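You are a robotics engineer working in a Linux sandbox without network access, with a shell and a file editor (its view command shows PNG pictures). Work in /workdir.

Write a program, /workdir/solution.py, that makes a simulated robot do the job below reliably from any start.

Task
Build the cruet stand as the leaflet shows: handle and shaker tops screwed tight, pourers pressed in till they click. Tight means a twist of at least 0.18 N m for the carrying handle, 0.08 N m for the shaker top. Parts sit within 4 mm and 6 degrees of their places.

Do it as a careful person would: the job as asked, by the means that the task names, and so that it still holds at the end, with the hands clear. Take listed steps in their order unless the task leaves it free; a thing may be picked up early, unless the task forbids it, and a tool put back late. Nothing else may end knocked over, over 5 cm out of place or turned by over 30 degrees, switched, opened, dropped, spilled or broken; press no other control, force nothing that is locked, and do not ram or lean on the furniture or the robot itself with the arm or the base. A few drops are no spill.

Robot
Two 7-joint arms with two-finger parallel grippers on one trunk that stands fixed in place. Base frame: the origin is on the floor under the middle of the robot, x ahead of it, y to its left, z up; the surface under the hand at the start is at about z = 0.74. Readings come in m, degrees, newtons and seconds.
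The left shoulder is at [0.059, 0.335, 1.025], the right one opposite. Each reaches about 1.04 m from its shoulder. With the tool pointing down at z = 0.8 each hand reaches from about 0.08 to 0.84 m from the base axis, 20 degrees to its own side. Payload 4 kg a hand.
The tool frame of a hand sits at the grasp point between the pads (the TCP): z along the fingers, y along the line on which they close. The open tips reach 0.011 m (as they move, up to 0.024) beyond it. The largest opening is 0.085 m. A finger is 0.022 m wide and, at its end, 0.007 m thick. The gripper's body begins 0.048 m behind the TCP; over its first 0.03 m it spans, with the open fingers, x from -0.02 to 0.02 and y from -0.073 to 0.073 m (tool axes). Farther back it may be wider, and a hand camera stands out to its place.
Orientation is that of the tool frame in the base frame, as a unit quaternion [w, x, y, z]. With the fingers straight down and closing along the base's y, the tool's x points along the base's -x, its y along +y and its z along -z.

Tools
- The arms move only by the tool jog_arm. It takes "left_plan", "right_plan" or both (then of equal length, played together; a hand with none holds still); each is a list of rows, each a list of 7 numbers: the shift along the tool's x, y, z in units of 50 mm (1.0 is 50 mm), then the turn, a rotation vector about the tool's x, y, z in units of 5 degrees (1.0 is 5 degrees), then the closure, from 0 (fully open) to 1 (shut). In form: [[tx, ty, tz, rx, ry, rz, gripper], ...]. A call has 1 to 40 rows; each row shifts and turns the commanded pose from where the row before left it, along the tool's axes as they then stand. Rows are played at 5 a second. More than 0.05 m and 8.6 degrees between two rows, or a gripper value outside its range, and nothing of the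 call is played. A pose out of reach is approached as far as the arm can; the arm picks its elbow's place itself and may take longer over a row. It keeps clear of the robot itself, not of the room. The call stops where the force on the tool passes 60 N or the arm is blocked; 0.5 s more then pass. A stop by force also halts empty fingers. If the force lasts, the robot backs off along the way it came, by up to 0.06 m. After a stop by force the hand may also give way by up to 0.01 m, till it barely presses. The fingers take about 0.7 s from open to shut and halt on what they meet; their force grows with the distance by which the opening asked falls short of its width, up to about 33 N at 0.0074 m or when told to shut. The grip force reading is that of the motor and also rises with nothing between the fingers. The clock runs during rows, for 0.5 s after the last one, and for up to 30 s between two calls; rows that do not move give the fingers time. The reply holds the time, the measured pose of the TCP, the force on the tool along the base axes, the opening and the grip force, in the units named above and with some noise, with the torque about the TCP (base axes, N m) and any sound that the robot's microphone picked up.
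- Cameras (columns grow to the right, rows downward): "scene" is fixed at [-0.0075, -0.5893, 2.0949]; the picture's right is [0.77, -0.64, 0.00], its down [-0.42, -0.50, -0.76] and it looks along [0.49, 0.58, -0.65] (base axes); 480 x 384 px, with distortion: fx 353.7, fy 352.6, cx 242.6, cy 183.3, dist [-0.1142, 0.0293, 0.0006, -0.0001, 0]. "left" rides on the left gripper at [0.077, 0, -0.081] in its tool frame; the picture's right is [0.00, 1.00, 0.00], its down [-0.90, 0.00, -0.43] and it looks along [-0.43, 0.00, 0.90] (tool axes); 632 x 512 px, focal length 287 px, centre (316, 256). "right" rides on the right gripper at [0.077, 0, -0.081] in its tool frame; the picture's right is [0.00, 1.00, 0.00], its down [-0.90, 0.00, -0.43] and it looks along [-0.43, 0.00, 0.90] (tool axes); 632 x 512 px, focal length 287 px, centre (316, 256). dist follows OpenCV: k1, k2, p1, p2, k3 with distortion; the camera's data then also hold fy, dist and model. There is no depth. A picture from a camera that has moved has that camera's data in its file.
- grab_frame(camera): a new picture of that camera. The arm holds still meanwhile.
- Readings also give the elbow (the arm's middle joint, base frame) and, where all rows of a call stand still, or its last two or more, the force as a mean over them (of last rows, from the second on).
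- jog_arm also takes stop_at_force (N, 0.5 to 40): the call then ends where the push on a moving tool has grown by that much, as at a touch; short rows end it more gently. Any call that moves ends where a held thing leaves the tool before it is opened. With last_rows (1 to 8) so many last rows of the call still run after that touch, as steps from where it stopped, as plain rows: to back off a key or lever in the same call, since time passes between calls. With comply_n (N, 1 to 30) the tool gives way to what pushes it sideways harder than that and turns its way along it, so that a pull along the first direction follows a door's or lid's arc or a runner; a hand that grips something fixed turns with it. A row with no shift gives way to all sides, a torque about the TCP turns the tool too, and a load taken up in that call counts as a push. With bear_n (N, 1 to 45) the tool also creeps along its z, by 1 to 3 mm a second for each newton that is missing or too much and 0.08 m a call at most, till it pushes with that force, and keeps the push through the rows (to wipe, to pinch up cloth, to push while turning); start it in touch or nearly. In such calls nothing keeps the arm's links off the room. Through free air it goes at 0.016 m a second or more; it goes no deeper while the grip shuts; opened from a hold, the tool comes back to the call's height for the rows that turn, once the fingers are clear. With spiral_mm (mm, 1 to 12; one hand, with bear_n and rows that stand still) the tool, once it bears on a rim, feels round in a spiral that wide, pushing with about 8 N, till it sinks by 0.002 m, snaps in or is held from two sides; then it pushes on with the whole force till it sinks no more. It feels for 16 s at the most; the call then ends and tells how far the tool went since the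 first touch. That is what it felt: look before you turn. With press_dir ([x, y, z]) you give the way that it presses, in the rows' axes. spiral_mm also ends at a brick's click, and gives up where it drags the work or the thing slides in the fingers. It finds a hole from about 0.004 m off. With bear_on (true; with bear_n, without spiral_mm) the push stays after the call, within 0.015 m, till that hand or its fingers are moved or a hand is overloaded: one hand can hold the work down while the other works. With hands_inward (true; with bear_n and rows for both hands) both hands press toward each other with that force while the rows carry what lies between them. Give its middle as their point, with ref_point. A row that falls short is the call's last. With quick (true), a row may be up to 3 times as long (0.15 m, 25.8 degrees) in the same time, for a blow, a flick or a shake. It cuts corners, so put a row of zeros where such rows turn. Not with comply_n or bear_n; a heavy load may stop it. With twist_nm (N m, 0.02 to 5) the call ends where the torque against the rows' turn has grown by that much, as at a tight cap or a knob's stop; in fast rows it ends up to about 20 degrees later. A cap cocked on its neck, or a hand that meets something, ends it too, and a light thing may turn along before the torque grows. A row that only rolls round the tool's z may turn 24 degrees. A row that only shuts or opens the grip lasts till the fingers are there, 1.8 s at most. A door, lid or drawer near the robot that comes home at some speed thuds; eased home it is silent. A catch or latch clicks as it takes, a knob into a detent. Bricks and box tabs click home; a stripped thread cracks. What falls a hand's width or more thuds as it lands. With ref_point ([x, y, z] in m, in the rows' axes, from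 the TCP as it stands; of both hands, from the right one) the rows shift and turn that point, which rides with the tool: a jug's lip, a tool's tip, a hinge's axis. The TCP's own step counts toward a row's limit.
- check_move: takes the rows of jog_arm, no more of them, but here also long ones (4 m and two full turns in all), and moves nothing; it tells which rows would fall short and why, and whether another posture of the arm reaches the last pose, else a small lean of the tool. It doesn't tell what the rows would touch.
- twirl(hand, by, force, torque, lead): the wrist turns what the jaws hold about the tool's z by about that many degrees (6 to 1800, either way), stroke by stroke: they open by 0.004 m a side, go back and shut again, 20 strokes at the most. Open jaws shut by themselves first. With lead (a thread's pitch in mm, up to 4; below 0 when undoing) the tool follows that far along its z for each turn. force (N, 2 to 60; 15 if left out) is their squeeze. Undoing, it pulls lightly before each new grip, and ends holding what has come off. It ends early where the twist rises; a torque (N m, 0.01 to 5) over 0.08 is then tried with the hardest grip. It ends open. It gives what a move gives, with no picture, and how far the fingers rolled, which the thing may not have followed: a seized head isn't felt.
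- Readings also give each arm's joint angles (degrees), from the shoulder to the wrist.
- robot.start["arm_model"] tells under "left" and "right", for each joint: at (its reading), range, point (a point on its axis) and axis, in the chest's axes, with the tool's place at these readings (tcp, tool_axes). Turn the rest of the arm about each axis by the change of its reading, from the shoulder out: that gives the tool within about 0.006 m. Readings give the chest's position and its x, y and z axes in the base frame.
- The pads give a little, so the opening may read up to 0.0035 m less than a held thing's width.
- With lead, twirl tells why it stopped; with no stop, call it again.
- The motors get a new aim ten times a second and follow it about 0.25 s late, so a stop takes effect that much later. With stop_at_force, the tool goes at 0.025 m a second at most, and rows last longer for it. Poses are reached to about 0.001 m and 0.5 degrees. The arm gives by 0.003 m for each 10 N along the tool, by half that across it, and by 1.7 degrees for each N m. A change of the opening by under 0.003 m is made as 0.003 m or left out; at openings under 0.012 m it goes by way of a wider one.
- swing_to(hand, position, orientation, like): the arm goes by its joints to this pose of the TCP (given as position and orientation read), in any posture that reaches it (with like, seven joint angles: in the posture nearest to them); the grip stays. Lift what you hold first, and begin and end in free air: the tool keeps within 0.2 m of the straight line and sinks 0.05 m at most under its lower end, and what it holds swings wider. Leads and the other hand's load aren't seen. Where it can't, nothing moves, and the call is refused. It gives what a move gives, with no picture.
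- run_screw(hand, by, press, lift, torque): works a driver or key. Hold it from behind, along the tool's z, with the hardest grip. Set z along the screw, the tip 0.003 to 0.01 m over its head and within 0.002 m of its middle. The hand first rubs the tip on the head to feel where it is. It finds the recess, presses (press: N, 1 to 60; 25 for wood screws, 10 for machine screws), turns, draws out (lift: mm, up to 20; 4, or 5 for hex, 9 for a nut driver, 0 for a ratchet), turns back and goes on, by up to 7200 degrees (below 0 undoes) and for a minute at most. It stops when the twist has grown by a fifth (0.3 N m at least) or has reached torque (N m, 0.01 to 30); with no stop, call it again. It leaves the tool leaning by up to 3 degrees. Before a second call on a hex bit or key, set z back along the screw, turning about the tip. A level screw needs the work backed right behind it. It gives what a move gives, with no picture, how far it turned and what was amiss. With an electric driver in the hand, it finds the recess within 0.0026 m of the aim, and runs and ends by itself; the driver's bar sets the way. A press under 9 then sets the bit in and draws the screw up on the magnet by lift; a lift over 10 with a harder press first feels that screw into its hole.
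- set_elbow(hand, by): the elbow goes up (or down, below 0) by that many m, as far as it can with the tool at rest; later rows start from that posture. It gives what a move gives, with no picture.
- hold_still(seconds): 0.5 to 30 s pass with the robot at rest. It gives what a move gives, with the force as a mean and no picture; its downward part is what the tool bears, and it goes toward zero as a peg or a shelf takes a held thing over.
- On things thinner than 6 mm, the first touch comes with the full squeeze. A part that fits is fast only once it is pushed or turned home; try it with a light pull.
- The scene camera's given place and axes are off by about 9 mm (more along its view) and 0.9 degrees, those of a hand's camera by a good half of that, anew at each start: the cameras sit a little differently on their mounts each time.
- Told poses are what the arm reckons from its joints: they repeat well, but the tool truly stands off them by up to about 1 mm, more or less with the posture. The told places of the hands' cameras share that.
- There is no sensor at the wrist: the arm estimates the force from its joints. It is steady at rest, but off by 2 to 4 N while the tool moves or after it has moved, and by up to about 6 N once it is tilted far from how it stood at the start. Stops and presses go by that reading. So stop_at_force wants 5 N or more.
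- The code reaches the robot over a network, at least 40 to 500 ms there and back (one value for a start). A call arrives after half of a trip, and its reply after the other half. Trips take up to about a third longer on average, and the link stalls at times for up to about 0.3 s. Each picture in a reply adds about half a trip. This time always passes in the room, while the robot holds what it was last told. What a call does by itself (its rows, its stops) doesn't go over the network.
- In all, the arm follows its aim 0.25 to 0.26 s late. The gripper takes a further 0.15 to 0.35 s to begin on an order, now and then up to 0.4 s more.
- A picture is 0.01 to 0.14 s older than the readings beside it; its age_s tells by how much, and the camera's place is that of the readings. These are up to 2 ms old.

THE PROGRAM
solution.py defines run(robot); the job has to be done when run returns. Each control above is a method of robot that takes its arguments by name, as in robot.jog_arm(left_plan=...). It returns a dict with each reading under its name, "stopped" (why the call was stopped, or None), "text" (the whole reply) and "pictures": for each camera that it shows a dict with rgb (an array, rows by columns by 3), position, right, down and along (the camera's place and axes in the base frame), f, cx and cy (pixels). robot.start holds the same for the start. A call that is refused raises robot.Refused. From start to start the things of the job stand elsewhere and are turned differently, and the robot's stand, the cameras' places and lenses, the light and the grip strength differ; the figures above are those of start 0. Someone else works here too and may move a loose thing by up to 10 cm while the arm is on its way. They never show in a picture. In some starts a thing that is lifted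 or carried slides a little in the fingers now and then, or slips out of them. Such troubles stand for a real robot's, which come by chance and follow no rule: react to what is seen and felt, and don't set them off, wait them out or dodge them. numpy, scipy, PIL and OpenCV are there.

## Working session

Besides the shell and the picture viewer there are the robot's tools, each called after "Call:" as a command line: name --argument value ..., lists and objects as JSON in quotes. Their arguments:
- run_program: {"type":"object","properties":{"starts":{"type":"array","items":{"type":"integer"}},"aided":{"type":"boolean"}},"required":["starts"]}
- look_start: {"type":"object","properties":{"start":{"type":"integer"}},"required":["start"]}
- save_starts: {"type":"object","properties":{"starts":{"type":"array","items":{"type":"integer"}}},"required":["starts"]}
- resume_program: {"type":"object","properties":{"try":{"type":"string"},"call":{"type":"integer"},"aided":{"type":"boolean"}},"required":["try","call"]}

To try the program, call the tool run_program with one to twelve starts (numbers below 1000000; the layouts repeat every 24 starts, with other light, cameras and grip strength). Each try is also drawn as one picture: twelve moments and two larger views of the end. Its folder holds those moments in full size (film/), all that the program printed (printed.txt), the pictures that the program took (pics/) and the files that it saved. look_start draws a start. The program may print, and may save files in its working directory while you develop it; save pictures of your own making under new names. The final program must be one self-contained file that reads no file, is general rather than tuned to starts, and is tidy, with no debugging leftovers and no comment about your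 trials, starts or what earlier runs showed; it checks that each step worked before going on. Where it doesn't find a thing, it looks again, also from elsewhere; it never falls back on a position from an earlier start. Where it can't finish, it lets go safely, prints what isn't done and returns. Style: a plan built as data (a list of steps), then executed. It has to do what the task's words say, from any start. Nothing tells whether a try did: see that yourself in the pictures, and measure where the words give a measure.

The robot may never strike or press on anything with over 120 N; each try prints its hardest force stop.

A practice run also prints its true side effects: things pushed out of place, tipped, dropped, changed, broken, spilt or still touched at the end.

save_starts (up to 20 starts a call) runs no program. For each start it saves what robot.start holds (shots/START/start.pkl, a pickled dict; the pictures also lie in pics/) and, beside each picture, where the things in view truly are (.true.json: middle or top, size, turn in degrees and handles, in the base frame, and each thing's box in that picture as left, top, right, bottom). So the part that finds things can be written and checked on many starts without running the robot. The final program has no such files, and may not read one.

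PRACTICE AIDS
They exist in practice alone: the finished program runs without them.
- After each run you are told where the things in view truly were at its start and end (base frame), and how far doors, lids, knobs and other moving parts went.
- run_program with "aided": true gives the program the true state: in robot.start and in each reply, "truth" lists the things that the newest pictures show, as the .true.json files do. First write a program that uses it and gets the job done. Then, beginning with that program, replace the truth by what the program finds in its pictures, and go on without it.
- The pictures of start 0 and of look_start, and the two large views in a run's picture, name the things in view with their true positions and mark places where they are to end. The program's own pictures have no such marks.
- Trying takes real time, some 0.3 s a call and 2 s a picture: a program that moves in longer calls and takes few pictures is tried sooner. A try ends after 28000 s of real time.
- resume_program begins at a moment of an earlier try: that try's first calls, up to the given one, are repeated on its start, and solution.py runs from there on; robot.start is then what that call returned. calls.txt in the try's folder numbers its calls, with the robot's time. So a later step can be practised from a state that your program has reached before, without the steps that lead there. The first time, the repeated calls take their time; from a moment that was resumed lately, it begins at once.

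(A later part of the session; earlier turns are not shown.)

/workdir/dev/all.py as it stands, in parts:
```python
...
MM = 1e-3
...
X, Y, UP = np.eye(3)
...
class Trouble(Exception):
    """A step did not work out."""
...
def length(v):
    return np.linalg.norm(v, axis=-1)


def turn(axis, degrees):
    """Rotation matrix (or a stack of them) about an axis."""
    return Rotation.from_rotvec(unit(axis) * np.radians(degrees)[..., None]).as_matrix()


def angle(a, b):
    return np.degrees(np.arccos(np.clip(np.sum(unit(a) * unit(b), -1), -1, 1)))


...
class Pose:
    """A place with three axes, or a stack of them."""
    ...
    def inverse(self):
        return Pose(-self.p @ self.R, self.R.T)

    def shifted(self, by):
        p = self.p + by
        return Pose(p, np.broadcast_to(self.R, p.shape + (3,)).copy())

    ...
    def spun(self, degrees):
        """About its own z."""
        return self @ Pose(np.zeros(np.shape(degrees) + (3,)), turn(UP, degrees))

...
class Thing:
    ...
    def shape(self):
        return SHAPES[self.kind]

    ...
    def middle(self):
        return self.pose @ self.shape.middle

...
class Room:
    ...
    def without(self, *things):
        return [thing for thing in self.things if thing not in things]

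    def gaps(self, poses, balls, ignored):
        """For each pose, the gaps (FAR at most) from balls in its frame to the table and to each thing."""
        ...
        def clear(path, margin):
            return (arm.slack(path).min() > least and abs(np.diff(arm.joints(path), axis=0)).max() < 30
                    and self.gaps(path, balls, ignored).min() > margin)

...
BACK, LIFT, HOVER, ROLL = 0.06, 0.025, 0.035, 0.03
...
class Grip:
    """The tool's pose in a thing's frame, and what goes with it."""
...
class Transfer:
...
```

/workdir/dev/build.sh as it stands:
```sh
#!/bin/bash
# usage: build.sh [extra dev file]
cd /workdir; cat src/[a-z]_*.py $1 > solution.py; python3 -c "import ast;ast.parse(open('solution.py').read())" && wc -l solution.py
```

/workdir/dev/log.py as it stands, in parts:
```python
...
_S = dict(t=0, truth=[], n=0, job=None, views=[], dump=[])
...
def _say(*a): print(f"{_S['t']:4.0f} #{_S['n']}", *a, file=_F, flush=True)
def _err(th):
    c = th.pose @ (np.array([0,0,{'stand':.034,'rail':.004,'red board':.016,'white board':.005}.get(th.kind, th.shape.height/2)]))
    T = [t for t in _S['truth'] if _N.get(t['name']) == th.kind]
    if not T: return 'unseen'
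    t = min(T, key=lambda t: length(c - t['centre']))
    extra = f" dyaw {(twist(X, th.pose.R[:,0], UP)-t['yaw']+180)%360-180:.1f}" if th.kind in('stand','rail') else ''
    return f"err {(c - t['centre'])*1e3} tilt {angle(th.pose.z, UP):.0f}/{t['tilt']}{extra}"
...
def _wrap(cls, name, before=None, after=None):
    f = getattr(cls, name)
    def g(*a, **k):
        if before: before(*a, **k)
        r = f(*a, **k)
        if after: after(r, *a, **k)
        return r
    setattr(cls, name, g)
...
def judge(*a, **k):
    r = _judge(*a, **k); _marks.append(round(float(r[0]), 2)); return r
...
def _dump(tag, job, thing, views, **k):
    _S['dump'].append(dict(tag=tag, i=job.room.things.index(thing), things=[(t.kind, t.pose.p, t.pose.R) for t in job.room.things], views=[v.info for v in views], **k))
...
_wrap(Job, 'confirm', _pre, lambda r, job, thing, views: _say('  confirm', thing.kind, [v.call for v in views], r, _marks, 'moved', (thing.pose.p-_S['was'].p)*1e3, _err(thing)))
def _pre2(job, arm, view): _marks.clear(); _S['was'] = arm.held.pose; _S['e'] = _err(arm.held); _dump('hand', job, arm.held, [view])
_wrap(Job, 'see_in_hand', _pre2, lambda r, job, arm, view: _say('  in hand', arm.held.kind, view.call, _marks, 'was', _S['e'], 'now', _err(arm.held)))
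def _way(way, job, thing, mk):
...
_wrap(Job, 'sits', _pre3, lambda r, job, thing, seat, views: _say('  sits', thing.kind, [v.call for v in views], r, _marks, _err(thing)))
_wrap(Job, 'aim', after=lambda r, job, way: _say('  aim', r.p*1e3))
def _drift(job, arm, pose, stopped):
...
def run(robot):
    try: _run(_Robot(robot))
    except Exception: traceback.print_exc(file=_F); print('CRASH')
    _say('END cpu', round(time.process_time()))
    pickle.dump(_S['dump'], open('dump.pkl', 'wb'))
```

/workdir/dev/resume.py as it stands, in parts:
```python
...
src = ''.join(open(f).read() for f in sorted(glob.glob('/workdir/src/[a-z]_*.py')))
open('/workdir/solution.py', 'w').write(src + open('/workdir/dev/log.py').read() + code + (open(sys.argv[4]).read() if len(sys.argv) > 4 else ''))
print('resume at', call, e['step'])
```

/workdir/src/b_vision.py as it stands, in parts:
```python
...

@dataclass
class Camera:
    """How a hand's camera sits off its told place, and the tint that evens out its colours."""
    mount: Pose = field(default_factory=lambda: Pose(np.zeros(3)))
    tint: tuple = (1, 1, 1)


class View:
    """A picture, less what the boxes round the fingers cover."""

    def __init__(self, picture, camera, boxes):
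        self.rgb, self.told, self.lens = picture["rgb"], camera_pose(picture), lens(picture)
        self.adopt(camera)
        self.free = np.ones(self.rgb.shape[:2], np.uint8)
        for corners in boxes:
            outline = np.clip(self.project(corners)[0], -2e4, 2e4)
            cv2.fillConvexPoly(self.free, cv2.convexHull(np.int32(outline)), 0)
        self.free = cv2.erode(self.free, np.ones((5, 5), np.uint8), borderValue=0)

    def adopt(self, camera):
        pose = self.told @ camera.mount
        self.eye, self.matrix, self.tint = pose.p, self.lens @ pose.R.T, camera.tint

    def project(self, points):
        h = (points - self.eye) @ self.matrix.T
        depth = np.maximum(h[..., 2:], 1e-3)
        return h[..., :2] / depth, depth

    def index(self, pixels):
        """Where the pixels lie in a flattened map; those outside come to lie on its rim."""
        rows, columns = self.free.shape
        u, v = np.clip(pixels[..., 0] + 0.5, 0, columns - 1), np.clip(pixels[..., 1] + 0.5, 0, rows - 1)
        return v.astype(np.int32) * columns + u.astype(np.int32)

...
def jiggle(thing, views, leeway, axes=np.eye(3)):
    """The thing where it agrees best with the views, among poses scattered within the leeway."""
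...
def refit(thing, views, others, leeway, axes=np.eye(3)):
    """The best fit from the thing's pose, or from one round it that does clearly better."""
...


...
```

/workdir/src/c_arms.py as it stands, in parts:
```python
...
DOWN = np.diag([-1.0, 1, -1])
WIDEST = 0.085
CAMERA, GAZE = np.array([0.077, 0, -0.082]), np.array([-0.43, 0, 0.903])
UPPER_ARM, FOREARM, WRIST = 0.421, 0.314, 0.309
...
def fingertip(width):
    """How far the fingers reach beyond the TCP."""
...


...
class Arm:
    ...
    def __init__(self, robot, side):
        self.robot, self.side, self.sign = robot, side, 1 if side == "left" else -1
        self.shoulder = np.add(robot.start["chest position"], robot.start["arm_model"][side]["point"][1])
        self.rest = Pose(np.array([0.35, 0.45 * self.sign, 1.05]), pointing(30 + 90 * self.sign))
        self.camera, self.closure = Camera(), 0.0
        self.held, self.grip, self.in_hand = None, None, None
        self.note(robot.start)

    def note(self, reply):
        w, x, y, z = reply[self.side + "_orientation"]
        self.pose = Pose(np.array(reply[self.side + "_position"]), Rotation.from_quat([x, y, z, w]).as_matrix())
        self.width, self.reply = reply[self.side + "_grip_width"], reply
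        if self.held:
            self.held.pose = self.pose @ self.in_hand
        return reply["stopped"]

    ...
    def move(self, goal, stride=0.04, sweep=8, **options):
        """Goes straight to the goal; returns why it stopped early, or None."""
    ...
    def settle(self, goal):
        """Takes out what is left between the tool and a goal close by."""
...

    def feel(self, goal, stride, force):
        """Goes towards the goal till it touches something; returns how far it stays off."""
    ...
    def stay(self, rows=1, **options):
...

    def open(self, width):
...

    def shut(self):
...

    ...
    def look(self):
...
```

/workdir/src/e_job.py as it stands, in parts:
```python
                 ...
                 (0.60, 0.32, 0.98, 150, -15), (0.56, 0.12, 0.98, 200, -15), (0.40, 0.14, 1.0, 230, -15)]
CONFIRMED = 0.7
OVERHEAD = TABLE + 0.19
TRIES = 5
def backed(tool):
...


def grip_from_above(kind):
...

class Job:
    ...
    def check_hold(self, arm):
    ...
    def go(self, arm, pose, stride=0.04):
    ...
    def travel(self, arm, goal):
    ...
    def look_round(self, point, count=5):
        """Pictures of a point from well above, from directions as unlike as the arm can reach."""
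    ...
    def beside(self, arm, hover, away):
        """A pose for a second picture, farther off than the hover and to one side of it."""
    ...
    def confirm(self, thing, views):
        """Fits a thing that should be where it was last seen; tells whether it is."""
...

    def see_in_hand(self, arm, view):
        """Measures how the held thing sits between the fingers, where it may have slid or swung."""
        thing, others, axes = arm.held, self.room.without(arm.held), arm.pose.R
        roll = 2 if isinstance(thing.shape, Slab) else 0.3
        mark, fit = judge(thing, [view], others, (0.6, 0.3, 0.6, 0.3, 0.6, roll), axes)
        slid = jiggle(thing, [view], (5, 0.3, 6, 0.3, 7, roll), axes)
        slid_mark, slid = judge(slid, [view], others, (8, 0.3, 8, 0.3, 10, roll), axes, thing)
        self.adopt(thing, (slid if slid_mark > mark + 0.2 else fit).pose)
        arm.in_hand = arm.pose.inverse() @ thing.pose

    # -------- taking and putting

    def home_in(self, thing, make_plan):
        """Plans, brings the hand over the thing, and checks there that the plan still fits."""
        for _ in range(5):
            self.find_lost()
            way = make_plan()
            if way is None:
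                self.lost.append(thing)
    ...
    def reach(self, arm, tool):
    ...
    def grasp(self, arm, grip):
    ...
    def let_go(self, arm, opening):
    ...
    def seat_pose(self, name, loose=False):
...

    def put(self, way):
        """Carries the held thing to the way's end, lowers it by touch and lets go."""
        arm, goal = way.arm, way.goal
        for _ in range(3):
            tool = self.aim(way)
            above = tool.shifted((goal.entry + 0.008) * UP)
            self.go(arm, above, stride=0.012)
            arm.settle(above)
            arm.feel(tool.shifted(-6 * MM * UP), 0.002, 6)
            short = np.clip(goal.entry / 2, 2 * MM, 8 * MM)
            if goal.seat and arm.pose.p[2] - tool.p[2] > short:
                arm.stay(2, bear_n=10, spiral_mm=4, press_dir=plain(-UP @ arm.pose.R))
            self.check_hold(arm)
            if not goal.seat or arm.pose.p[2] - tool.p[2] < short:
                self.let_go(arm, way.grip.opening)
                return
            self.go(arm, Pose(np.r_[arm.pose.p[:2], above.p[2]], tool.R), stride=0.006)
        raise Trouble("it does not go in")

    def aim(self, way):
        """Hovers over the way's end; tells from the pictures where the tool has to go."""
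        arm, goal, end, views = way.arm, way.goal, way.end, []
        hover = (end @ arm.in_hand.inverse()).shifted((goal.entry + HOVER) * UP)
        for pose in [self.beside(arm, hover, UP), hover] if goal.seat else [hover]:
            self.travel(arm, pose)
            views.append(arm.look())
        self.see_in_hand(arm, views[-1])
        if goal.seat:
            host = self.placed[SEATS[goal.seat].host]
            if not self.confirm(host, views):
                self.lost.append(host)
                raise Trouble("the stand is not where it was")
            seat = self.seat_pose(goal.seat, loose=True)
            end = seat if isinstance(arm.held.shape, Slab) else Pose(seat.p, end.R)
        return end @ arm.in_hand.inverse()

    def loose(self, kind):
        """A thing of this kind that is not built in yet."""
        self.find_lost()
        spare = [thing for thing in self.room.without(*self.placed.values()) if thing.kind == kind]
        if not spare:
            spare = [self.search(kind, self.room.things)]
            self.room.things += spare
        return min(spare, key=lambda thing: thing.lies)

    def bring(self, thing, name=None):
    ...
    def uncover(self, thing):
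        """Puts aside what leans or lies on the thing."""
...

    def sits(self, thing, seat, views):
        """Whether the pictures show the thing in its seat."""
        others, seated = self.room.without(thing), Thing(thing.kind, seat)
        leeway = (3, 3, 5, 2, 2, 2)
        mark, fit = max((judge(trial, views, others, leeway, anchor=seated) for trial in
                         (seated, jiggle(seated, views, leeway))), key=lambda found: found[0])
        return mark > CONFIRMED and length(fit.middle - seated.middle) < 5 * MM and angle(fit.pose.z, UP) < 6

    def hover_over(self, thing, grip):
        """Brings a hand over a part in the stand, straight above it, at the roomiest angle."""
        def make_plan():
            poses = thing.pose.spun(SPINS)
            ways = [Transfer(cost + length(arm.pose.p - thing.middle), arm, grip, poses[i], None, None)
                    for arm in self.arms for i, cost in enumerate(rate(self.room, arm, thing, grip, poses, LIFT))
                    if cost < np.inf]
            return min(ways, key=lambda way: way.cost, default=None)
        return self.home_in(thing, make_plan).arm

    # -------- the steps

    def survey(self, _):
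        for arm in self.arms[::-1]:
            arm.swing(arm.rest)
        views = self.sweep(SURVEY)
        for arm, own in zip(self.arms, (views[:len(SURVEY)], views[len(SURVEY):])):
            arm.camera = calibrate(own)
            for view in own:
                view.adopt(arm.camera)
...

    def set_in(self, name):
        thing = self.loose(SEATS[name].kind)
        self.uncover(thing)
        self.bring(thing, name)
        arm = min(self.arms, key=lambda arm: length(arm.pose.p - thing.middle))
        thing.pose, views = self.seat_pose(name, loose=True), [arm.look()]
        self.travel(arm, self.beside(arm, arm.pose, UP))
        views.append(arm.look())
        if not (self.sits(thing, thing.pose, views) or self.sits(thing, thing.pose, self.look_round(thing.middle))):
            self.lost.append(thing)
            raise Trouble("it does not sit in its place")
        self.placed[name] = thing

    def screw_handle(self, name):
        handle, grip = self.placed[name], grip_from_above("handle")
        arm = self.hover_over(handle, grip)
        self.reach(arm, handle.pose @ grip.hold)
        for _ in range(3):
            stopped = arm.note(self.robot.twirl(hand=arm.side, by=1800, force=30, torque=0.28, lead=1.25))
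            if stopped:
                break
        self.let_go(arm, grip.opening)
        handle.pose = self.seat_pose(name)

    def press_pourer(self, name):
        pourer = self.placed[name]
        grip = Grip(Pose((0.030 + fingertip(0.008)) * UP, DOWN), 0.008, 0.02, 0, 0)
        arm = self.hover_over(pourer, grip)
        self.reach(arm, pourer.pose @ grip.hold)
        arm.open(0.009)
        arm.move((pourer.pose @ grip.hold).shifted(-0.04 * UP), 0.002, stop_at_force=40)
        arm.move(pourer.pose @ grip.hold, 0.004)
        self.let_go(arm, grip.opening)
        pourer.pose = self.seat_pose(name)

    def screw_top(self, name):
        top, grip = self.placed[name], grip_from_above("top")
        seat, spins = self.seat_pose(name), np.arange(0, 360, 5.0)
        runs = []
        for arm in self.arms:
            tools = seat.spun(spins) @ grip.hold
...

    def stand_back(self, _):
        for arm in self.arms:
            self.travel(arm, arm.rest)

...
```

```bash
cd /workdir && python3 - <<'EOF'
import re
def sub(path, old, new):
    s = open(path).read()
    assert s.count(old) == 1, (path, old[:60], s.count(old))
    open(path, 'w').write(s.replace(old, new))
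def between(path, first, nxt, new):
    s = open(path).read()
    i, j = s.index(first), s.index(nxt)
    assert i < j
    open(path, 'w').write(s[:i] + new + s[j:])
E, V, A = 'src/e_job.py', 'src/b_vision.py', 'src/c_arms.py'

sub(V, '''    def project(self, points):''', '''    def carry(self, change):
        """Takes the viewpoint along with the hand, to go on showing what the hand holds."""
        self.eye, self.matrix = change @ self.eye, self.matrix @ change.R.T

    def project(self, points):''')
sub(A, '''        self.camera, self.closure = Camera(), 0.0
''', '''        self.camera, self.closure, self.heard = Camera(), 0.0, ""
''')
sub(A, '''        self.width, self.reply = reply[self.side + "_grip_width"], reply
''', '''        self.width, self.reply = reply[self.side + "_grip_width"], reply
        self.heard += str(reply.get("heard", ""))
''')

between(E, '@dataclass\nclass Seat', 'STOCK = ', '''@dataclass
class Seat:
    """Where a part belongs in the frame of its host. It meets the rim when it is entry above that
    and rests loose above it till it is fastened; it is in when it stops less than short of there (mm)."""
    kind: str
    host: str
    place: tuple
    entry: float
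    short: float
    loose: float = 0


SEATS = {
    "rail": Seat("rail", "stand", (0, 0, 44), 24, 3),
    "handle": Seat("handle", "rail", (0, 26, 8), 16, 7, 5),
    "oil cruet": Seat("oil cruet", "rail", (-48, 26, -28), 36, 10),
    "vinegar cruet": Seat("vinegar cruet", "rail", (48, 26, -28), 36, 10),
    "oil pourer": Seat("pourer", "oil cruet", (0, 0, 100), 12, 5, 2),
    "vinegar pourer": Seat("pourer", "vinegar cruet", (0, 0, 100), 12, 5, 2),
    "salt shaker": Seat("salt shaker", "rail", (-52, -33, -28), 36, 10),
    "pepper shaker": Seat("pepper shaker", "rail", (52, -33, -28), 36, 10),
    "salt top": Seat("top", "salt shaker", (0, 0, 58.5), 7.5, 1.2, 5),
    "pepper top": Seat("top", "pepper shaker", (0, 0, 58.5), 7.5, 1.2, 5),
    "toothpick pot": Seat("pot", "rail", (0, -35, -28), 36, 10),
}
''')
sub(E, '''CONFIRMED = 0.7
''', '''# For each attempt at a seat: how much better the pictures must show the part slid in the fingers
# than not, and the rings (radius in mm, count) on which the way in is felt for.
ATTEMPTS = [(0.28, [(0, 1), (1.7, 6)]), (0.05, [(0, 1), (1.7, 6), (3.3, 12)]), (0.15, [(0, 1), (1.7, 6), (3.3, 12)])]
CONFIRMED = 0.7
''')

between(E, '    def see_in_hand(', '    # -------- taking and putting', '''    def see_in_hand(self, arm, views, margin):
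        """Measures how the held thing sits between the fingers, where it may have slid or swung."""
        thing, axes = arm.held, arm.pose.R
        roll = 2 if isinstance(thing.shape, Slab) else 0.3
        mark, fit = judge(thing, views, [], (0.6, 0.3, 0.6, 0.3, 0.6, roll), axes)
        slid = jiggle(thing, views, (4, 0.3, 6, 0.3, 4, roll), axes)
        slid_mark, slid = judge(slid, views, [], (6, 0.3, 8, 0.3, 4, roll), axes, thing)
        self.adopt(thing, (slid if slid_mark > mark + margin else fit).pose)
        arm.in_hand = arm.pose.inverse() @ thing.pose

''')

between(E, '    def put(self, way):', '    def loose(self, kind):', '''    def put(self, way):
        """Carries the held thing to the way's end, lowers it by touch and lets go."""
        arm, goal = way.arm, way.goal
        for attempt, (margin, rings) in enumerate(ATTEMPTS):
            tool = self.aim(way, margin)
            above = tool.shifted((goal.entry + 0.008) * UP)
            self.go(arm, above, stride=0.012)
            if self.lower(arm, tool, rings, (SEATS[goal.seat].short + attempt) * MM if goal.seat else np.inf):
                self.let_go(arm, way.grip.opening)
                return
            self.go(arm, Pose(np.r_[arm.pose.p[:2], above.p[2]], tool.R), stride=0.006)
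        raise Trouble("it does not go in")

    def lower(self, arm, tool, rings, short):
        """Feels downward at the tool's pose and round it, till the held thing sinks far enough."""
        for radius, count in rings:
            for offset in turn(UP, np.arange(count) * 360 / count) @ X * radius * MM:
                arm.settle(Pose(np.r_[tool.p[:2], arm.pose.p[2]] + offset, tool.R))
                arm.feel(tool.shifted(offset - 0.008 * UP), 0.002, 6)
                self.check_hold(arm)
                if arm.pose.p[2] - tool.p[2] < short:
                    return True
                arm.move(arm.pose.shifted(4 * MM * UP), 0.004)
        return False

    def aim(self, way, margin):
        """Hovers over the way's end; tells from the pictures where the tool has to go."""
        arm, goal, end, views, tools = way.arm, way.goal, way.end, [], []
        hover = (end @ arm.in_hand.inverse()).shifted((goal.entry + HOVER) * UP)
        for pose in [self.beside(arm, hover, UP), hover] if goal.seat else [hover]:
            self.travel(arm, pose)
            views.append(arm.look())
            tools.append(arm.pose)
        if goal.seat:
            host = self.placed[SEATS[goal.seat].host]
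            if not self.confirm(host, views):
                self.lost.append(host)
                raise Trouble("the stand is not where it was")
            seat = self.seat_pose(goal.seat, loose=True)
            end = seat if isinstance(arm.held.shape, Slab) else Pose(seat.p, end.R)
        views[0].carry(arm.pose @ tools[0].inverse())
        self.see_in_hand(arm, views, margin)
        return end @ arm.in_hand.inverse()

''')
sub(E, '''        return min(spare, key=lambda thing: thing.lies)''', '''        return min(spare, key=lambda thing: thing.lies + thing.middle[0])''')

between(E, '    def sits(self, thing', '    def hover_over(', '''    def sits(self, thing, name, views):
        """Whether the pictures show the thing in its seat."""
        thing.pose = self.seat_pose(name, loose=True)
        mark, fit = refit(thing, views, self.room.without(thing), (3, 3, 5, 2, 2, 2))
        return mark > CONFIRMED and length(fit.middle - thing.middle) < 5 * MM and angle(fit.pose.z, UP) < 6

''')
sub(E, '''    # -------- the steps
''', '''    def height_above(self, arm, thing, seat):
        """Feels with the shut fingertips how far the thing under the hand stands above its seat."""
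        touch = Pose(np.r_[thing.pose.p[:2], seat.p[2] + thing.shape.height + fingertip(0)], arm.pose.R)
        self.go(arm, touch.shifted(0.012 * UP), stride=0.012)
        arm.shut()
        arm.feel(touch.shifted(-0.005 * UP), 0.002, 5)
        height = arm.pose.p[2] - touch.p[2]
        self.go(arm, touch.shifted(0.012 * UP), stride=0.012)
        return height

    def longest_stroke(self, top, grip, seat):
        """The arm that has most room to turn a shaker top, the top's angle to begin at, and the degrees."""
        spins, runs = np.arange(0, 360, 5.0), []
        for arm in self.arms:
            tools = seat.spun(-spins) @ grip.hold
            slack = arm.slack(tools)
            free = (slack > 5) & (self.room.gaps(tools, grip.balls, top).min(1) > 2 * MM)
            runs += [(np.argmin(np.r_[np.roll(free, -i)[:20], False]), slack[i], i, arm) for i in range(len(spins))]
        count, _, first, arm = max(runs, key=lambda run: run[:2])
        if count < 5:
            raise Trouble("there is no room to turn it")
        return arm, seat.spun(-spins[first]).R, 5.0 * (count - 1)

    def stroke(self, arm, tool, grip, degrees, press):
        """Grips at the tool's pose, presses and turns, lets go and turns back."""
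        arm.settle(tool)
        self.grasp(arm, grip)
        arm.stay(3, bear_n=press)
        arm.move(arm.pose.spun(degrees), bear_n=press)
        arm.move(arm.pose.shifted(press * GIVE * UP))
        arm.open(grip.opening)
        arm.move(tool)

    # -------- the steps
''')
sub(A, '''WIDEST = 0.085
''', '''WIDEST, GIVE = 0.085, 0.3 * MM
''')

between(E, '    def set_in(self, name):', '    def stand_back(', '''    def set_in(self, name):
        thing = self.loose(SEATS[name].kind)
        self.uncover(thing)
        for arm in self.arms:
            arm.heard = ""
        self.bring(thing, name)
        arm = min(self.arms, key=lambda arm: length(arm.pose.p - thing.middle))
        views = [arm.look()]
        self.travel(arm, self.beside(arm, arm.pose, UP))
        if not self.sits(thing, name, views + [arm.look()]):
            views = self.look_round(thing.middle)
            self.confirm(self.placed.get("rail", self.placed["stand"]), views)
            if not self.sits(thing, name, views):
                self.lost.append(thing)
                raise Trouble("it does not sit in its place")
        self.placed[name] = thing

    def screw_handle(self, name):
        handle, grip, stopped = self.placed[name], grip_from_above("handle"), None
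        arm = self.hover_over(handle, grip)
        self.reach(arm, handle.pose @ grip.hold)
        for _ in range(3):
            stopped = stopped or arm.note(self.robot.twirl(hand=arm.side, by=900, force=30, torque=0.26, lead=1.25))
        arm.open(grip.opening)
        height = self.height_above(arm, handle, self.seat_pose(name))
        self.go(arm, backed(arm.pose))
        if "rose to the torque" not in str(stopped) or height > 3 * MM:
            raise Trouble("it is not screwed tight")
        handle.pose = self.seat_pose(name)

    def press_pourer(self, name):
        def clicked():
            return any(sound in arm.heard for arm in self.arms for sound in ("snap", "click"))

        pourer = self.placed[name]
        grip = Grip(Pose((0.030 + fingertip(0.008)) * UP, DOWN), 0.008, 0.02, 0, 0)
        arm = self.hover_over(pourer, grip)
        tool = pourer.pose @ grip.hold
        self.reach(arm, tool)
        arm.open(0.009)
        arm.move(tool.shifted(-0.04 * UP), 0.002, stop_at_force=40)
        if not clicked():
            arm.stay(10, bear_n=45)
        arm.move(tool, 0.004)
        self.let_go(arm, grip.opening)
        if not clicked():
            raise Trouble("it did not click")
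        pourer.pose = self.seat_pose(name)

    def screw_top(self, name):
        """The shaker turns freely in its hole, so the hand presses it onto the stand while it turns
        the top: under 15 N it holds about 0.2 N m before it turns along. The top is tight once
        more turning brings it no lower."""
        top, grip, seat = self.placed[name], grip_from_above("top"), self.seat_pose(name)
        arm, axes, degrees = self.longest_stroke(top, grip, seat)
        self.home_in(top, lambda: Transfer(0, arm, grip, Pose(top.pose.p, axes), None, None))
        run_down = [(degrees, 8)] * int(np.ceil(720 / degrees))
        tighten = [(degrees, 10)] * int(np.ceil(140 / degrees)) + [(min(degrees, 30), 15)] * 3
        heights = [self.height_above(arm, top, seat)]
        for strokes in [run_down] + 4 * [tighten]:
            arm.open(grip.opening)
            for i, (by, press) in enumerate(strokes):
                rise = np.clip(heights[-1] - 2.5 * MM * i * degrees / 360, 0, 5 * MM)
                tool = Pose(np.r_[top.pose.p[:2], seat.p[2] + rise + 1.5 * MM], axes) @ grip.hold
                if not i:
                    self.go(arm, tool, stride=0.006)
                self.stroke(arm, tool, grip, by, press)
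            heights.append(self.height_above(arm, top, seat))
            if strokes is tighten and heights[-2] - heights[-1] < 0.6 * MM:
                break
        self.go(arm, backed(arm.pose))
        if heights[-1] > 2.5 * MM or heights[-2] - heights[-1] > 0.6 * MM:
            raise Trouble("it is not screwed tight")
        top.pose = Pose(np.r_[top.pose.p[:2], seat.p[2]])

''')
L = 'dev/log.py'
sub(L, '''def _pre2(job, arm, view): _marks.clear(); _S['was'] = arm.held.pose; _S['e'] = _err(arm.held); _dump('hand', job, arm.held, [view])
_wrap(Job, 'see_in_hand', _pre2, lambda r, job, arm, view: _say('  in hand', arm.held.kind, view.call, _marks, 'was', _S['e'], 'now', _err(arm.held)))''',
'''def _pre2(job, arm, views, margin): _marks.clear(); _S['was'] = arm.held.pose; _S['e'] = _err(arm.held); _dump('hand', job, arm.held, views)
_wrap(Job, 'see_in_hand', _pre2, lambda r, job, arm, views, margin: _say('  in hand', arm.held.kind, views[-1].call, _marks, 'moved', (arm.held.pose.p-_S['was'].p)*1e3, f"{angle(arm.held.pose.z, _S['was'].z):.0f}", _err(arm.held)))
_wrap(Job, 'height_above', after=lambda r, job, arm, thing, seat: _say('  height', thing.kind, round(r*1e3, 1)))
_wrap(Job, 'longest_stroke', after=lambda r, *a: _say('  stroke', r[0].side, r[2]))''')
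sub(L, "lambda r, job, way: _say('  aim', r.p*1e3))", "lambda r, job, way, margin: _say('  aim', r.p*1e3))")
sub(L, "    if not T: return 'unseen'", "    if not T: return ''")
EOF
dev/build.sh dev/log.py
```

```text
1819 solution.py
```

```bash
cd /workdir && python3 - <<'EOF'
p='src/e_job.py'; s=open(p).read()
old='''            raise Trouble("it is not screwed tight")
        handle.pose = self.seat_pose(name)
'''
new='''            raise Trouble("it is not screwed tight")
        handle.pose, rail = self.seat_pose(name), self.placed["rail"]
        if not self.confirm(rail, self.look_round(rail.middle, 3)):
            self.lost.append(rail)
'''
if old in s: open(p,'w').write(s.replace(old,new))
print(new in open(p).read())
EOF
dev/build.sh dev/log.py; python3 -m pyflakes solution.py 2>/dev/null | head; python3 -c "import solution"; rm -f log.txt
```

```text
True
1821 solution.py
```

Call:
run_program --starts '[25,29,31,34,46,47,26,28]' --aided true

```text
start 25: the program ran to its end; ended at 587 s after 304 calls; force stops 0; side effects: none; picture: runs/026_start25/film.png
truly, at the start (base frame, m): cruet stand middle [0.599, -0.122, 0.774], turned -8.0 degrees; holed rail middle [0.545, 0.13, 0.774], turned -90.0 degrees; green oil cruet middle [0.68, -0.53, 0.763], turned 176.0 degrees; brown vinegar cruet middle [0.703, -0.264, 0.806], turned 105.0 degrees; white salt shaker middle [0.422, -0.287, 0.756], turned 89.0 degrees; black pepper shaker middle [0.533, -0.377, 0.783], turned 68.0 degrees; blue toothpick pot middle [0.602, -0.411, 0.783], turned -108.0 degrees; carrying handle middle [0.677, 0.085, 0.772], turned 127.0 degrees; pourer middle [0.655, 0.19, 0.772], turned -90.0 degrees; pourer middle [0.548, 0.021, 0.75],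 turned 109.0 degrees; shaker top middle [0.587, -0.294, 0.758], turned 88.0 degrees; shaker top middle [0.658, -0.392, 0.758], turned -128.0 degrees; white cruet board middle [0.6, -0.35, 0.745], turned -90.0 degrees; red drying board middle [0.6, 0.13, 0.756], turned -90.0 degrees
truly, at the end (base frame, m): cruet stand middle [0.378, -0.051, 0.774], turned -180.0 degrees; holed rail middle [0.378, -0.05, 0.788], turned -180.0 degrees; green oil cruet middle [0.68, -0.53, 0.763], turned 176.0 degrees; brown vinegar cruet middle [0.703, -0.264, 0.806], turned 105.0 degrees; white salt shaker middle [0.422, -0.287, 0.756], turned 89.0 degrees; black pepper shaker middle [0.533, -0.377, 0.783], turned 68.0 degrees; blue toothpick pot middle [0.602, -0.411, 0.783], turned -108.0 degrees; carrying handle middle [0.423, 0.241, 0.754], turned 173.0 degrees; pourer middle [0.655, 0.19, 0.772], turned -90.0 degrees; pourer middle [0.548, 0.021, 0.75], turned 109.0 degrees; shaker top middle [0.587, -0.294, 0.758], turned 88.0 degrees; shaker top middle [0.658, -0.392, 0.758], turned -128.0 degrees; white cruet board middle [0.6, -0.35, 0.745], turned -90.0 degrees; blue saucer middle [0.52, -0.7, 0.758], turned -90.0 degrees
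handle: it found no way there; nothing moved
handle: it found no way there; nothing moved
handle: it found no way there; nothing moved
handle: it found no way there; nothing moved
handle: it found no way there; nothing moved
Not done: set in (handle), screw handle (handle), set in (oil cruet), set in (vinegar cruet), set in (oil pourer), press pourer (oil pourer), set in (vinegar pourer), press pourer (vinegar pourer), set in (salt shaker), set in (pepper shaker), set in (salt top), screw top (salt top), set in (pepper top), screw top (pepper top), set in (toothpick pot)

start 29: the program ran to its end; ended at 858 s after 358 calls; force stops 0; side effects: none; picture: runs/026_start29/film.png
truly, at the start (base frame, m): cruet stand middle [0.634, -0.054, 0.774], turned -86.0 degrees; holed rail middle [0.595, 0.18, 0.774], turned -90.0 degrees; green oil cruet middle [0.749, -0.336, 0.806], turned -66.0 degrees; brown vinegar cruet middle [0.673, -0.13, 0.779], turned 9.0 degrees; white salt shaker middle [0.65, -0.365, 0.783], turned -90.0 degrees; black pepper shaker middle [0.566, -0.317, 0.783], turned -116.0 degrees; blue toothpick pot middle [0.681, -0.291, 0.783], turned -156.0 degrees; carrying handle middle [0.725, 0.129, 0.772], turned 134.0 degrees; pourer middle [0.64, 0.069, 0.75], turned -65.0 degrees; pourer middle [0.701, 0.071, 0.75], turned 82.0 degrees; shaker top middle [0.575, -0.26, 0.758], turned -90.0 degrees; shaker top middle [0.567, -0.205, 0.758], turned -136.0 degrees; red drying board middle [0.65, 0.18, 0.756], turned -90.0 degrees; white cruet board middle [0.65, -0.3, 0.745], turned -90.0 degrees
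truly, at the end (base frame, m): cruet stand middle [0.421, 0.0, 0.774], turned -180.0 degrees; holed rail middle [0.421, 0.0, 0.788], turned -180.0 degrees; green oil cruet middle [0.749, -0.336, 0.806], turned -66.0 degrees; brown vinegar cruet middle [0.42, -0.24, 0.796], turned -171.0 degrees; white salt shaker middle [0.65, -0.365, 0.783], turned -90.0 degrees; black pepper shaker middle [0.566, -0.317, 0.783], turned -116.0 degrees; blue toothpick pot middle [0.681, -0.291, 0.783], turned -156.0 degrees; carrying handle middle [0.416, 0.24, 0.753], turned 176.0 degrees; pourer middle [0.64, 0.069, 0.75], turned -65.0 degrees; pourer middle [0.701, 0.071, 0.75], turned 82.0 degrees; shaker top middle [0.575, -0.26, 0.758], turned -90.0 degrees; shaker top middle [0.567, -0.205, 0.758], turned -136.0 degrees; blue saucer middle [0.57, -0.65, 0.758], turned -90.0 degrees
handle: it found no way there; nothing moved
handle: it found no way there; nothing moved
handle: it found no way there; nothing moved
handle: it found no way there; nothing moved
handle: it found no way there; nothing moved
Not done: set in (handle), screw handle (handle), set in (oil cruet), set in (vinegar cruet), set in (oil pourer), press pourer (oil pourer), set in (vinegar pourer), press pourer (vinegar pourer), set in (salt shaker), set in (pepper shaker), set in (salt top), screw top (salt top), set in (pepper top), screw top (pepper top), set in (toothpick pot)

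start 31: the program ran to its end; ended at 1700 s after 821 calls; force stops 0; side effects: none; picture: runs/026_start31/film.png
truly, at the start (base frame, m): cruet stand middle [0.592, -0.093, 0.774], turned -142.0 degrees; holed rail middle [0.545, 0.13, 0.774], turned -90.0 degrees; green oil cruet middle [0.711, -0.41, 0.806], turned 128.0 degrees; brown vinegar cruet middle [0.689, -0.525, 0.763], turned 179.0 degrees; white salt shaker middle [0.694, -0.201, 0.756], turned 176.0 degrees; black pepper shaker middle [0.6, -0.285, 0.783], turned -90.0 degrees; blue toothpick pot middle [0.636, -0.373, 0.783], turned -42.0 degrees; carrying handle middle [0.655, 0.07, 0.821], turned -90.0 degrees; pourer middle [0.655, 0.19, 0.772], turned -90.0 degrees; pourer middle [0.655, 0.13, 0.772], turned -90.0 degrees; shaker top middle [0.537, -0.279, 0.758], turned -180.0 degrees; shaker top middle [0.566, -0.357, 0.758], turned 117.0 degrees; red drying board middle [0.6, 0.13, 0.756], turned -90.0 degrees; white cruet board middle [0.6, -0.35, 0.745], turned -90.0 degrees; cruet stand leaflet middle [0.873, -0.033, 0.873], turned -91.0 degrees
truly, at the end (base frame, m): cruet stand middle [0.381, -0.051, 0.774], turned 179.0 degrees; holed rail middle [0.38, -0.05, 0.788], turned 179.0 degrees; green oil cruet middle [0.427, -0.078, 0.812], turned 68.0 degrees; brown vinegar cruet middle [0.331, -0.075, 0.812], turned 86.0 degrees; white salt shaker middle [0.434, -0.019, 0.789], turned 86.0 degrees; black pepper shaker middle [0.33, -0.017, 0.789], turned 25.0 degrees; carrying handle middle [0.38, -0.077, 0.855], turned -100.0 degrees; pourer middle [0.427, -0.078, 0.882], turned -61.0 degrees; pourer middle [0.331, -0.075, 0.882], turned -76.0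 degrees; shaker top middle [0.434, -0.019, 0.823], turned -52.0 degrees; shaker top middle [0.33, -0.017, 0.823], turned -158.0 degrees; white cruet board middle [0.6, -0.35, 0.745], turned -90.0 degrees; blue saucer middle [0.52, -0.7, 0.758], turned -90.0 degrees
The cruet stand is built.

start 34: the program ran to its end; ended at 593 s after 327 calls; force stops 0; side effects: none; picture: runs/026_start34/film.png
truly, at the start (base frame, m): cruet stand middle [0.639, -0.02, 0.774], turned -79.0 degrees; holed rail middle [0.57, 0.215, 0.774], turned -87.0 degrees; green oil cruet middle [0.795, -0.319, 0.762], turned 90.0 degrees; brown vinegar cruet middle [0.717, -0.236, 0.806], turned -146.0 degrees; white salt shaker middle [0.5, -0.221, 0.783], turned -127.0 degrees; black pepper shaker middle [0.703, -0.118, 0.762], turned 2.0 degrees; blue toothpick pot middle [0.592, -0.184, 0.783], turned -85.0 degrees; carrying handle middle [0.686, 0.125, 0.764], turned -155.0 degrees; pourer middle [0.677, 0.28, 0.772], turned -87.0 degrees; pourer middle [0.68, 0.22, 0.772], turned -87.0 degrees; shaker top middle [0.598, -0.231, 0.758], turned -111.0 degrees; shaker top middle [0.525, -0.29, 0.758], turned -90.0 degrees; white cruet board middle [0.6, -0.25, 0.745], turned -90.0 degrees; red drying board middle [0.625, 0.217, 0.756], turned -87.0 degrees; blue saucer middle [0.52, -0.6, 0.758], turned -90.0 degrees; glass holder middle [0.64, -0.597, 0.775], turned -90.0 degrees
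truly, at the end (base frame, m): cruet stand middle [0.421, 0.0, 0.774], turned -180.0 degrees; holed rail middle [0.421, 0.0, 0.788], turned -180.0 degrees; green oil cruet middle [0.795, -0.319, 0.762], turned 90.0 degrees; brown vinegar cruet middle [0.717, -0.236, 0.806], turned -146.0 degrees; white salt shaker middle [0.5, -0.221, 0.783], turned -127.0 degrees; black pepper shaker middle [0.42, 0.234, 0.773], turned 23.0 degrees; blue toothpick pot middle [0.592, -0.184, 0.783], turned -85.0 degrees; carrying handle middle [0.262, 0.271, 0.754], turned 6.0 degrees; pourer middle [0.677, 0.28, 0.772], turned -87.0 degrees; pourer middle [0.68, 0.22, 0.772], turned -87.0 degrees; shaker top middle [0.598, -0.231, 0.758], turned -111.0 degrees; shaker top middle [0.525, -0.29, 0.758], turned -90.0 degrees; blue saucer middle [0.52, -0.6, 0.758], turned -90.0 degrees; glass holder middle [0.64, -0.597, 0.775], turned -90.0 degrees; white serving board middle [0.615, -0.6, 0.745], turned -90.0 degrees; red napkin middle [0.368, -0.777, 0.768], its own corners [[0.347, -0.747, 0.741], [0.366, -0.901, 0.741], [0.464, -0.713, 0.767], [0.382, -0.628, 0.749]], 21% lying open
handle: it found no way there; nothing moved
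handle: it found no way there; nothing moved
handle: it found no way there; nothing moved
handle: it found no way there; nothing moved
handle: it found no way there; nothing moved
Not done: set in (handle), screw handle (handle), set in (oil cruet), set in (vinegar cruet), set in (oil pourer), press pourer (oil pourer), set in (vinegar pourer), press pourer (vinegar pourer), set in (salt shaker), set in (pepper shaker), set in (salt top), screw top (salt top), set in (pepper top), screw top (pepper top), set in (toothpick pot)

start 46: the program ran to its end; ended at 852 s after 342 calls; force stops 0; side effects: cruet handle on the floor; picture: runs/026_start46/film.png
truly, at the start (base frame, m): cruet stand middle [0.719, 0.105, 0.774], turned -78.0 degrees; holed rail middle [0.647, 0.328, 0.774], turned -97.0 degrees; green oil cruet middle [0.89, -0.3, 0.762], turned -90.0 degrees; brown vinegar cruet middle [0.896, -0.06, 0.762], turned 89.0 degrees; white salt shaker middle [0.7, -0.215, 0.783], turned -90.0 degrees; black pepper shaker middle [0.72, -0.081, 0.783], turned 11.0 degrees; blue toothpick pot middle [0.61, -0.083, 0.783], turned 54.0 degrees; carrying handle middle [0.754, 0.273, 0.772], turned 141.0 degrees; pourer middle [0.764, 0.373, 0.772], turned -97.0 degrees; pourer middle [0.756, 0.314, 0.772], turned -97.0 degrees; shaker top middle [0.638, -0.133, 0.758], turned -179.0 degrees; shaker top middle [0.756, -0.201, 0.758], turned 98.0 degrees; red drying board middle [0.702, 0.321, 0.756], turned -97.0 degrees; white cruet board middle [0.7, -0.15, 0.745], turned -90.0 degrees
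truly, at the end (base frame, m): cruet stand middle [0.422, 0.0, 0.774], turned 179.0 degrees; holed rail middle [0.421, 0.0, 0.788], turned 179.0 degrees; green oil cruet middle [0.89, -0.3, 0.762], turned -90.0 degrees; brown vinegar cruet middle [0.896, -0.06, 0.762], turned 89.0 degrees; white salt shaker middle [0.7, -0.215, 0.783], turned -90.0 degrees; black pepper shaker middle [0.72, -0.081, 0.783], turned 11.0 degrees; blue toothpick pot middle [0.61, -0.083, 0.783], turned 54.0 degrees; shaker top middle [0.638, -0.133, 0.758], turned -179.0 degrees; shaker top middle [0.756, -0.201, 0.758], turned 98.0 degrees; red napkin middle [0.468, -0.677, 0.768], its own corners [[0.447, -0.647, 0.741], [0.466, -0.801, 0.741], [0.564, -0.613, 0.767], [0.482, -0.528, 0.749]], 21% lying open; blue saucer middle [0.62, -0.5, 0.758], turned -90.0 degrees
handle: it found no way there; nothing moved
handle: no way to get at the handle
handle: no way to get at the vinegar cruet
handle: no way to get at the vinegar cruet
handle: no way to get at the vinegar cruet
Not done: set in (handle), screw handle (handle), set in (oil cruet), set in (vinegar cruet), set in (oil pourer), press pourer (oil pourer), set in (vinegar pourer), press pourer (vinegar pourer), set in (salt shaker), set in (pepper shaker), set in (salt top), screw top (salt top), set in (pepper top), screw top (pepper top), set in (toothpick pot)

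start 47: the program ran to its end; ended at 1716 s after 921 calls; force stops 0; side effects: none; picture: runs/026_start47/film.png
truly, at the start (base frame, m): cruet stand middle [0.675, 0.067, 0.774], turned 180.0 degrees; holed rail middle [0.595, 0.28, 0.774], turned -90.0 degrees; green oil cruet middle [0.844, -0.266, 0.762], turned 93.0 degrees; brown vinegar cruet middle [0.763, -0.169, 0.806], turned -40.0 degrees; white salt shaker middle [0.552, -0.178, 0.783], turned 68.0 degrees; black pepper shaker middle [0.687, -0.143, 0.783], turned -136.0 degrees; blue toothpick pot middle [0.65, -0.2, 0.783], turned -90.0 degrees; carrying handle middle [0.705, 0.22, 0.821], turned -90.0 degrees; pourer middle [0.73, 0.165, 0.75], turned 66.0 degrees; pourer middle [0.705, 0.28, 0.772], turned -90.0 degrees; shaker top middle [0.604, -0.188, 0.758], turned -18.0 degrees; shaker top middle [0.575, -0.24, 0.758], turned -90.0 degrees; red drying board middle [0.65, 0.28, 0.756], turned -90.0 degrees; white cruet board middle [0.65, -0.2, 0.745], turned -90.0 degrees
truly, at the end (base frame, m): cruet stand middle [0.423, 0.002, 0.774], turned 177.0 degrees; holed rail middle [0.423, 0.002, 0.788], turned 177.0 degrees; green oil cruet middle [0.47, -0.028, 0.812], turned 52.0 degrees; brown vinegar cruet middle [0.375, -0.021, 0.812], turned -40.0 degrees; white salt shaker middle [0.478, 0.033, 0.789], turned -142.0 degrees; black pepper shaker middle [0.373, 0.039, 0.789], turned 64.0 degrees; blue toothpick pot middle [0.425, 0.038, 0.789], turned -104.0 degrees; carrying handle middle [0.421, -0.024, 0.855], turned -102.0 degrees; pourer middle [0.375, -0.021, 0.882], turned 67.0 degrees; shaker top middle [0.373, 0.039, 0.823], turned 72.0 degrees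; shaker top middle [0.478, 0.033, 0.823], turned -29.0 degrees; blue saucer middle [0.57, -0.55, 0.758], turned -90.0 degrees; red napkin middle [0.418, -0.727, 0.768], its own corners [[0.397, -0.697, 0.741], [0.416, -0.851, 0.741], [0.514, -0.663, 0.767], [0.432, -0.578, 0.749]], 21% lying open; white serving board middle [0.665, -0.55, 0.745], turned -90.0 degrees
oil cruet: it slipped out of the fingers
The cruet stand is built.

start 26: the program ran to its end; ended at 1513 s after 810 calls; force stops 0; side effects: none; picture: runs/026_start26/film.png
truly, at the start (base frame, m): cruet stand middle [0.64, -0.01, 0.774], turned -178.0 degrees; holed rail middle [0.606, 0.208, 0.774], turned -77.0 degrees; green oil cruet middle [0.728, -0.329, 0.806], turned 141.0 degrees; brown vinegar cruet middle [0.735, -0.204, 0.806], turned -88.0 degrees; white salt shaker middle [0.624, -0.337, 0.783], turned -125.0 degrees; black pepper shaker middle [0.639, -0.119, 0.756], turned 2.0 degrees; blue toothpick pot middle [0.658, -0.252, 0.783], turned -88.0 degrees; carrying handle middle [0.755, 0.171, 0.765], turned -172.0 degrees; pourer middle [0.699, 0.292, 0.772], turned -77.0 degrees; pourer middle [0.713, 0.233, 0.772], turned -77.0 degrees; shaker top middle [0.563, -0.185, 0.758], turned 142.0 degrees; shaker top middle [0.569, -0.267, 0.758], turned -81.0 degrees; red drying board middle [0.659, 0.221, 0.756], turned -77.0 degrees; white cruet board middle [0.658, -0.252, 0.745], turned -88.0 degrees
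truly, at the end (base frame, m): cruet stand middle [0.423, 0.001, 0.774], turned 178.0 degrees; holed rail middle [0.422, 0.0, 0.788], turned 177.0 degrees; green oil cruet middle [0.469, -0.028, 0.812], turned 140.0 degrees; brown vinegar cruet middle [0.374, -0.024, 0.812], turned -83.0 degrees; white salt shaker middle [0.477, 0.032, 0.789], turned -74.0 degrees; black pepper shaker middle [0.372, 0.037, 0.789], turned 141.0 degrees; carrying handle middle [0.422, -0.025, 0.855], turned 109.0 degrees; pourer middle [0.469, -0.028, 0.882], turned -3.0 degrees; pourer middle [0.374, -0.024, 0.882], turned -11.0 degrees; blue saucer middle [0.57, -0.6, 0.758], turned -90.0 degrees; red napkin middle [0.418, -0.777, 0.768], its own corners [[0.397, -0.747, 0.741], [0.416, -0.901, 0.741], [0.514, -0.713, 0.767], [0.432, -0.628, 0.749]], 21% lying open
pepper shaker: it found no way there; nothing moved
The cruet stand is built.

start 28: the program ran to its end; ended at 2783 s after 1300 calls; force stops 0; side effects: none; picture: runs/026_start28/film.png
truly, at the start (base frame, m): cruet stand middle [0.568, -0.117, 0.774], turned -34.0 degrees; holed rail middle [0.595, 0.13, 0.774], turned -90.0 degrees; green oil cruet middle [0.843, -0.469, 0.762], turned 89.0 degrees; brown vinegar cruet middle [0.748, -0.322, 0.806], turned -93.0 degrees; white salt shaker middle [0.633, -0.439, 0.783], turned -31.0 degrees; black pepper shaker middle [0.662, -0.214, 0.756], turned 153.0 degrees; blue toothpick pot middle [0.682, -0.326, 0.783], turned 75.0 degrees; carrying handle middle [0.705, 0.07, 0.821], turned -90.0 degrees; pourer middle [0.557, 0.017, 0.75], turned 67.0 degrees; pourer middle [0.684, 0.016, 0.75], turned -118.0 degrees; shaker top middle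 [0.6, -0.359, 0.758], turned -170.0 degrees; shaker top middle [0.703, -0.41, 0.758], turned -81.0 degrees; white cruet board middle [0.65, -0.35, 0.745], turned -90.0 degrees; red drying board middle [0.65, 0.13, 0.756], turned -90.0 degrees; blue saucer middle [0.57, -0.7, 0.758], turned -90.0 degrees; glass holder middle [0.69, -0.697, 0.775], turned -90.0 degrees
truly, at the end (base frame, m): cruet stand middle [0.424, -0.001, 0.774], turned 170.0 degrees; holed rail middle [0.425, -0.001, 0.788], turned 169.0 degrees; green oil cruet middle [0.466, -0.035, 0.812], turned 98.0 degrees; brown vinegar cruet middle [0.373, -0.018, 0.812], turned -49.0 degrees; white salt shaker middle [0.483, 0.023, 0.789], turned 31.0 degrees; black pepper shaker middle [0.379, 0.043, 0.789], turned -132.0 degrees; blue toothpick pot middle [0.432, 0.034, 0.789], turned 46.0 degrees; carrying handle middle [0.42, -0.026, 0.855], turned -107.0 degrees; pourer middle [0.466, -0.035, 0.882], turned 169.0 degrees; pourer middle [0.373, -0.018, 0.882], turned 3.0 degrees; shaker top middle [0.483, 0.023, 0.823], turned -63.0 degrees; white cruet board middle [0.65, -0.35, 0.745], turned -90.0 degrees; blue saucer middle [0.57, -0.7, 0.758], turned -90.0 degrees
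pepper shaker: no way to get at the pepper shaker
pepper shaker: no way to get at the pepper shaker
pepper shaker: no way to get at the pepper shaker
pepper shaker: it found no way there; nothing moved
The cruet stand is built.
```

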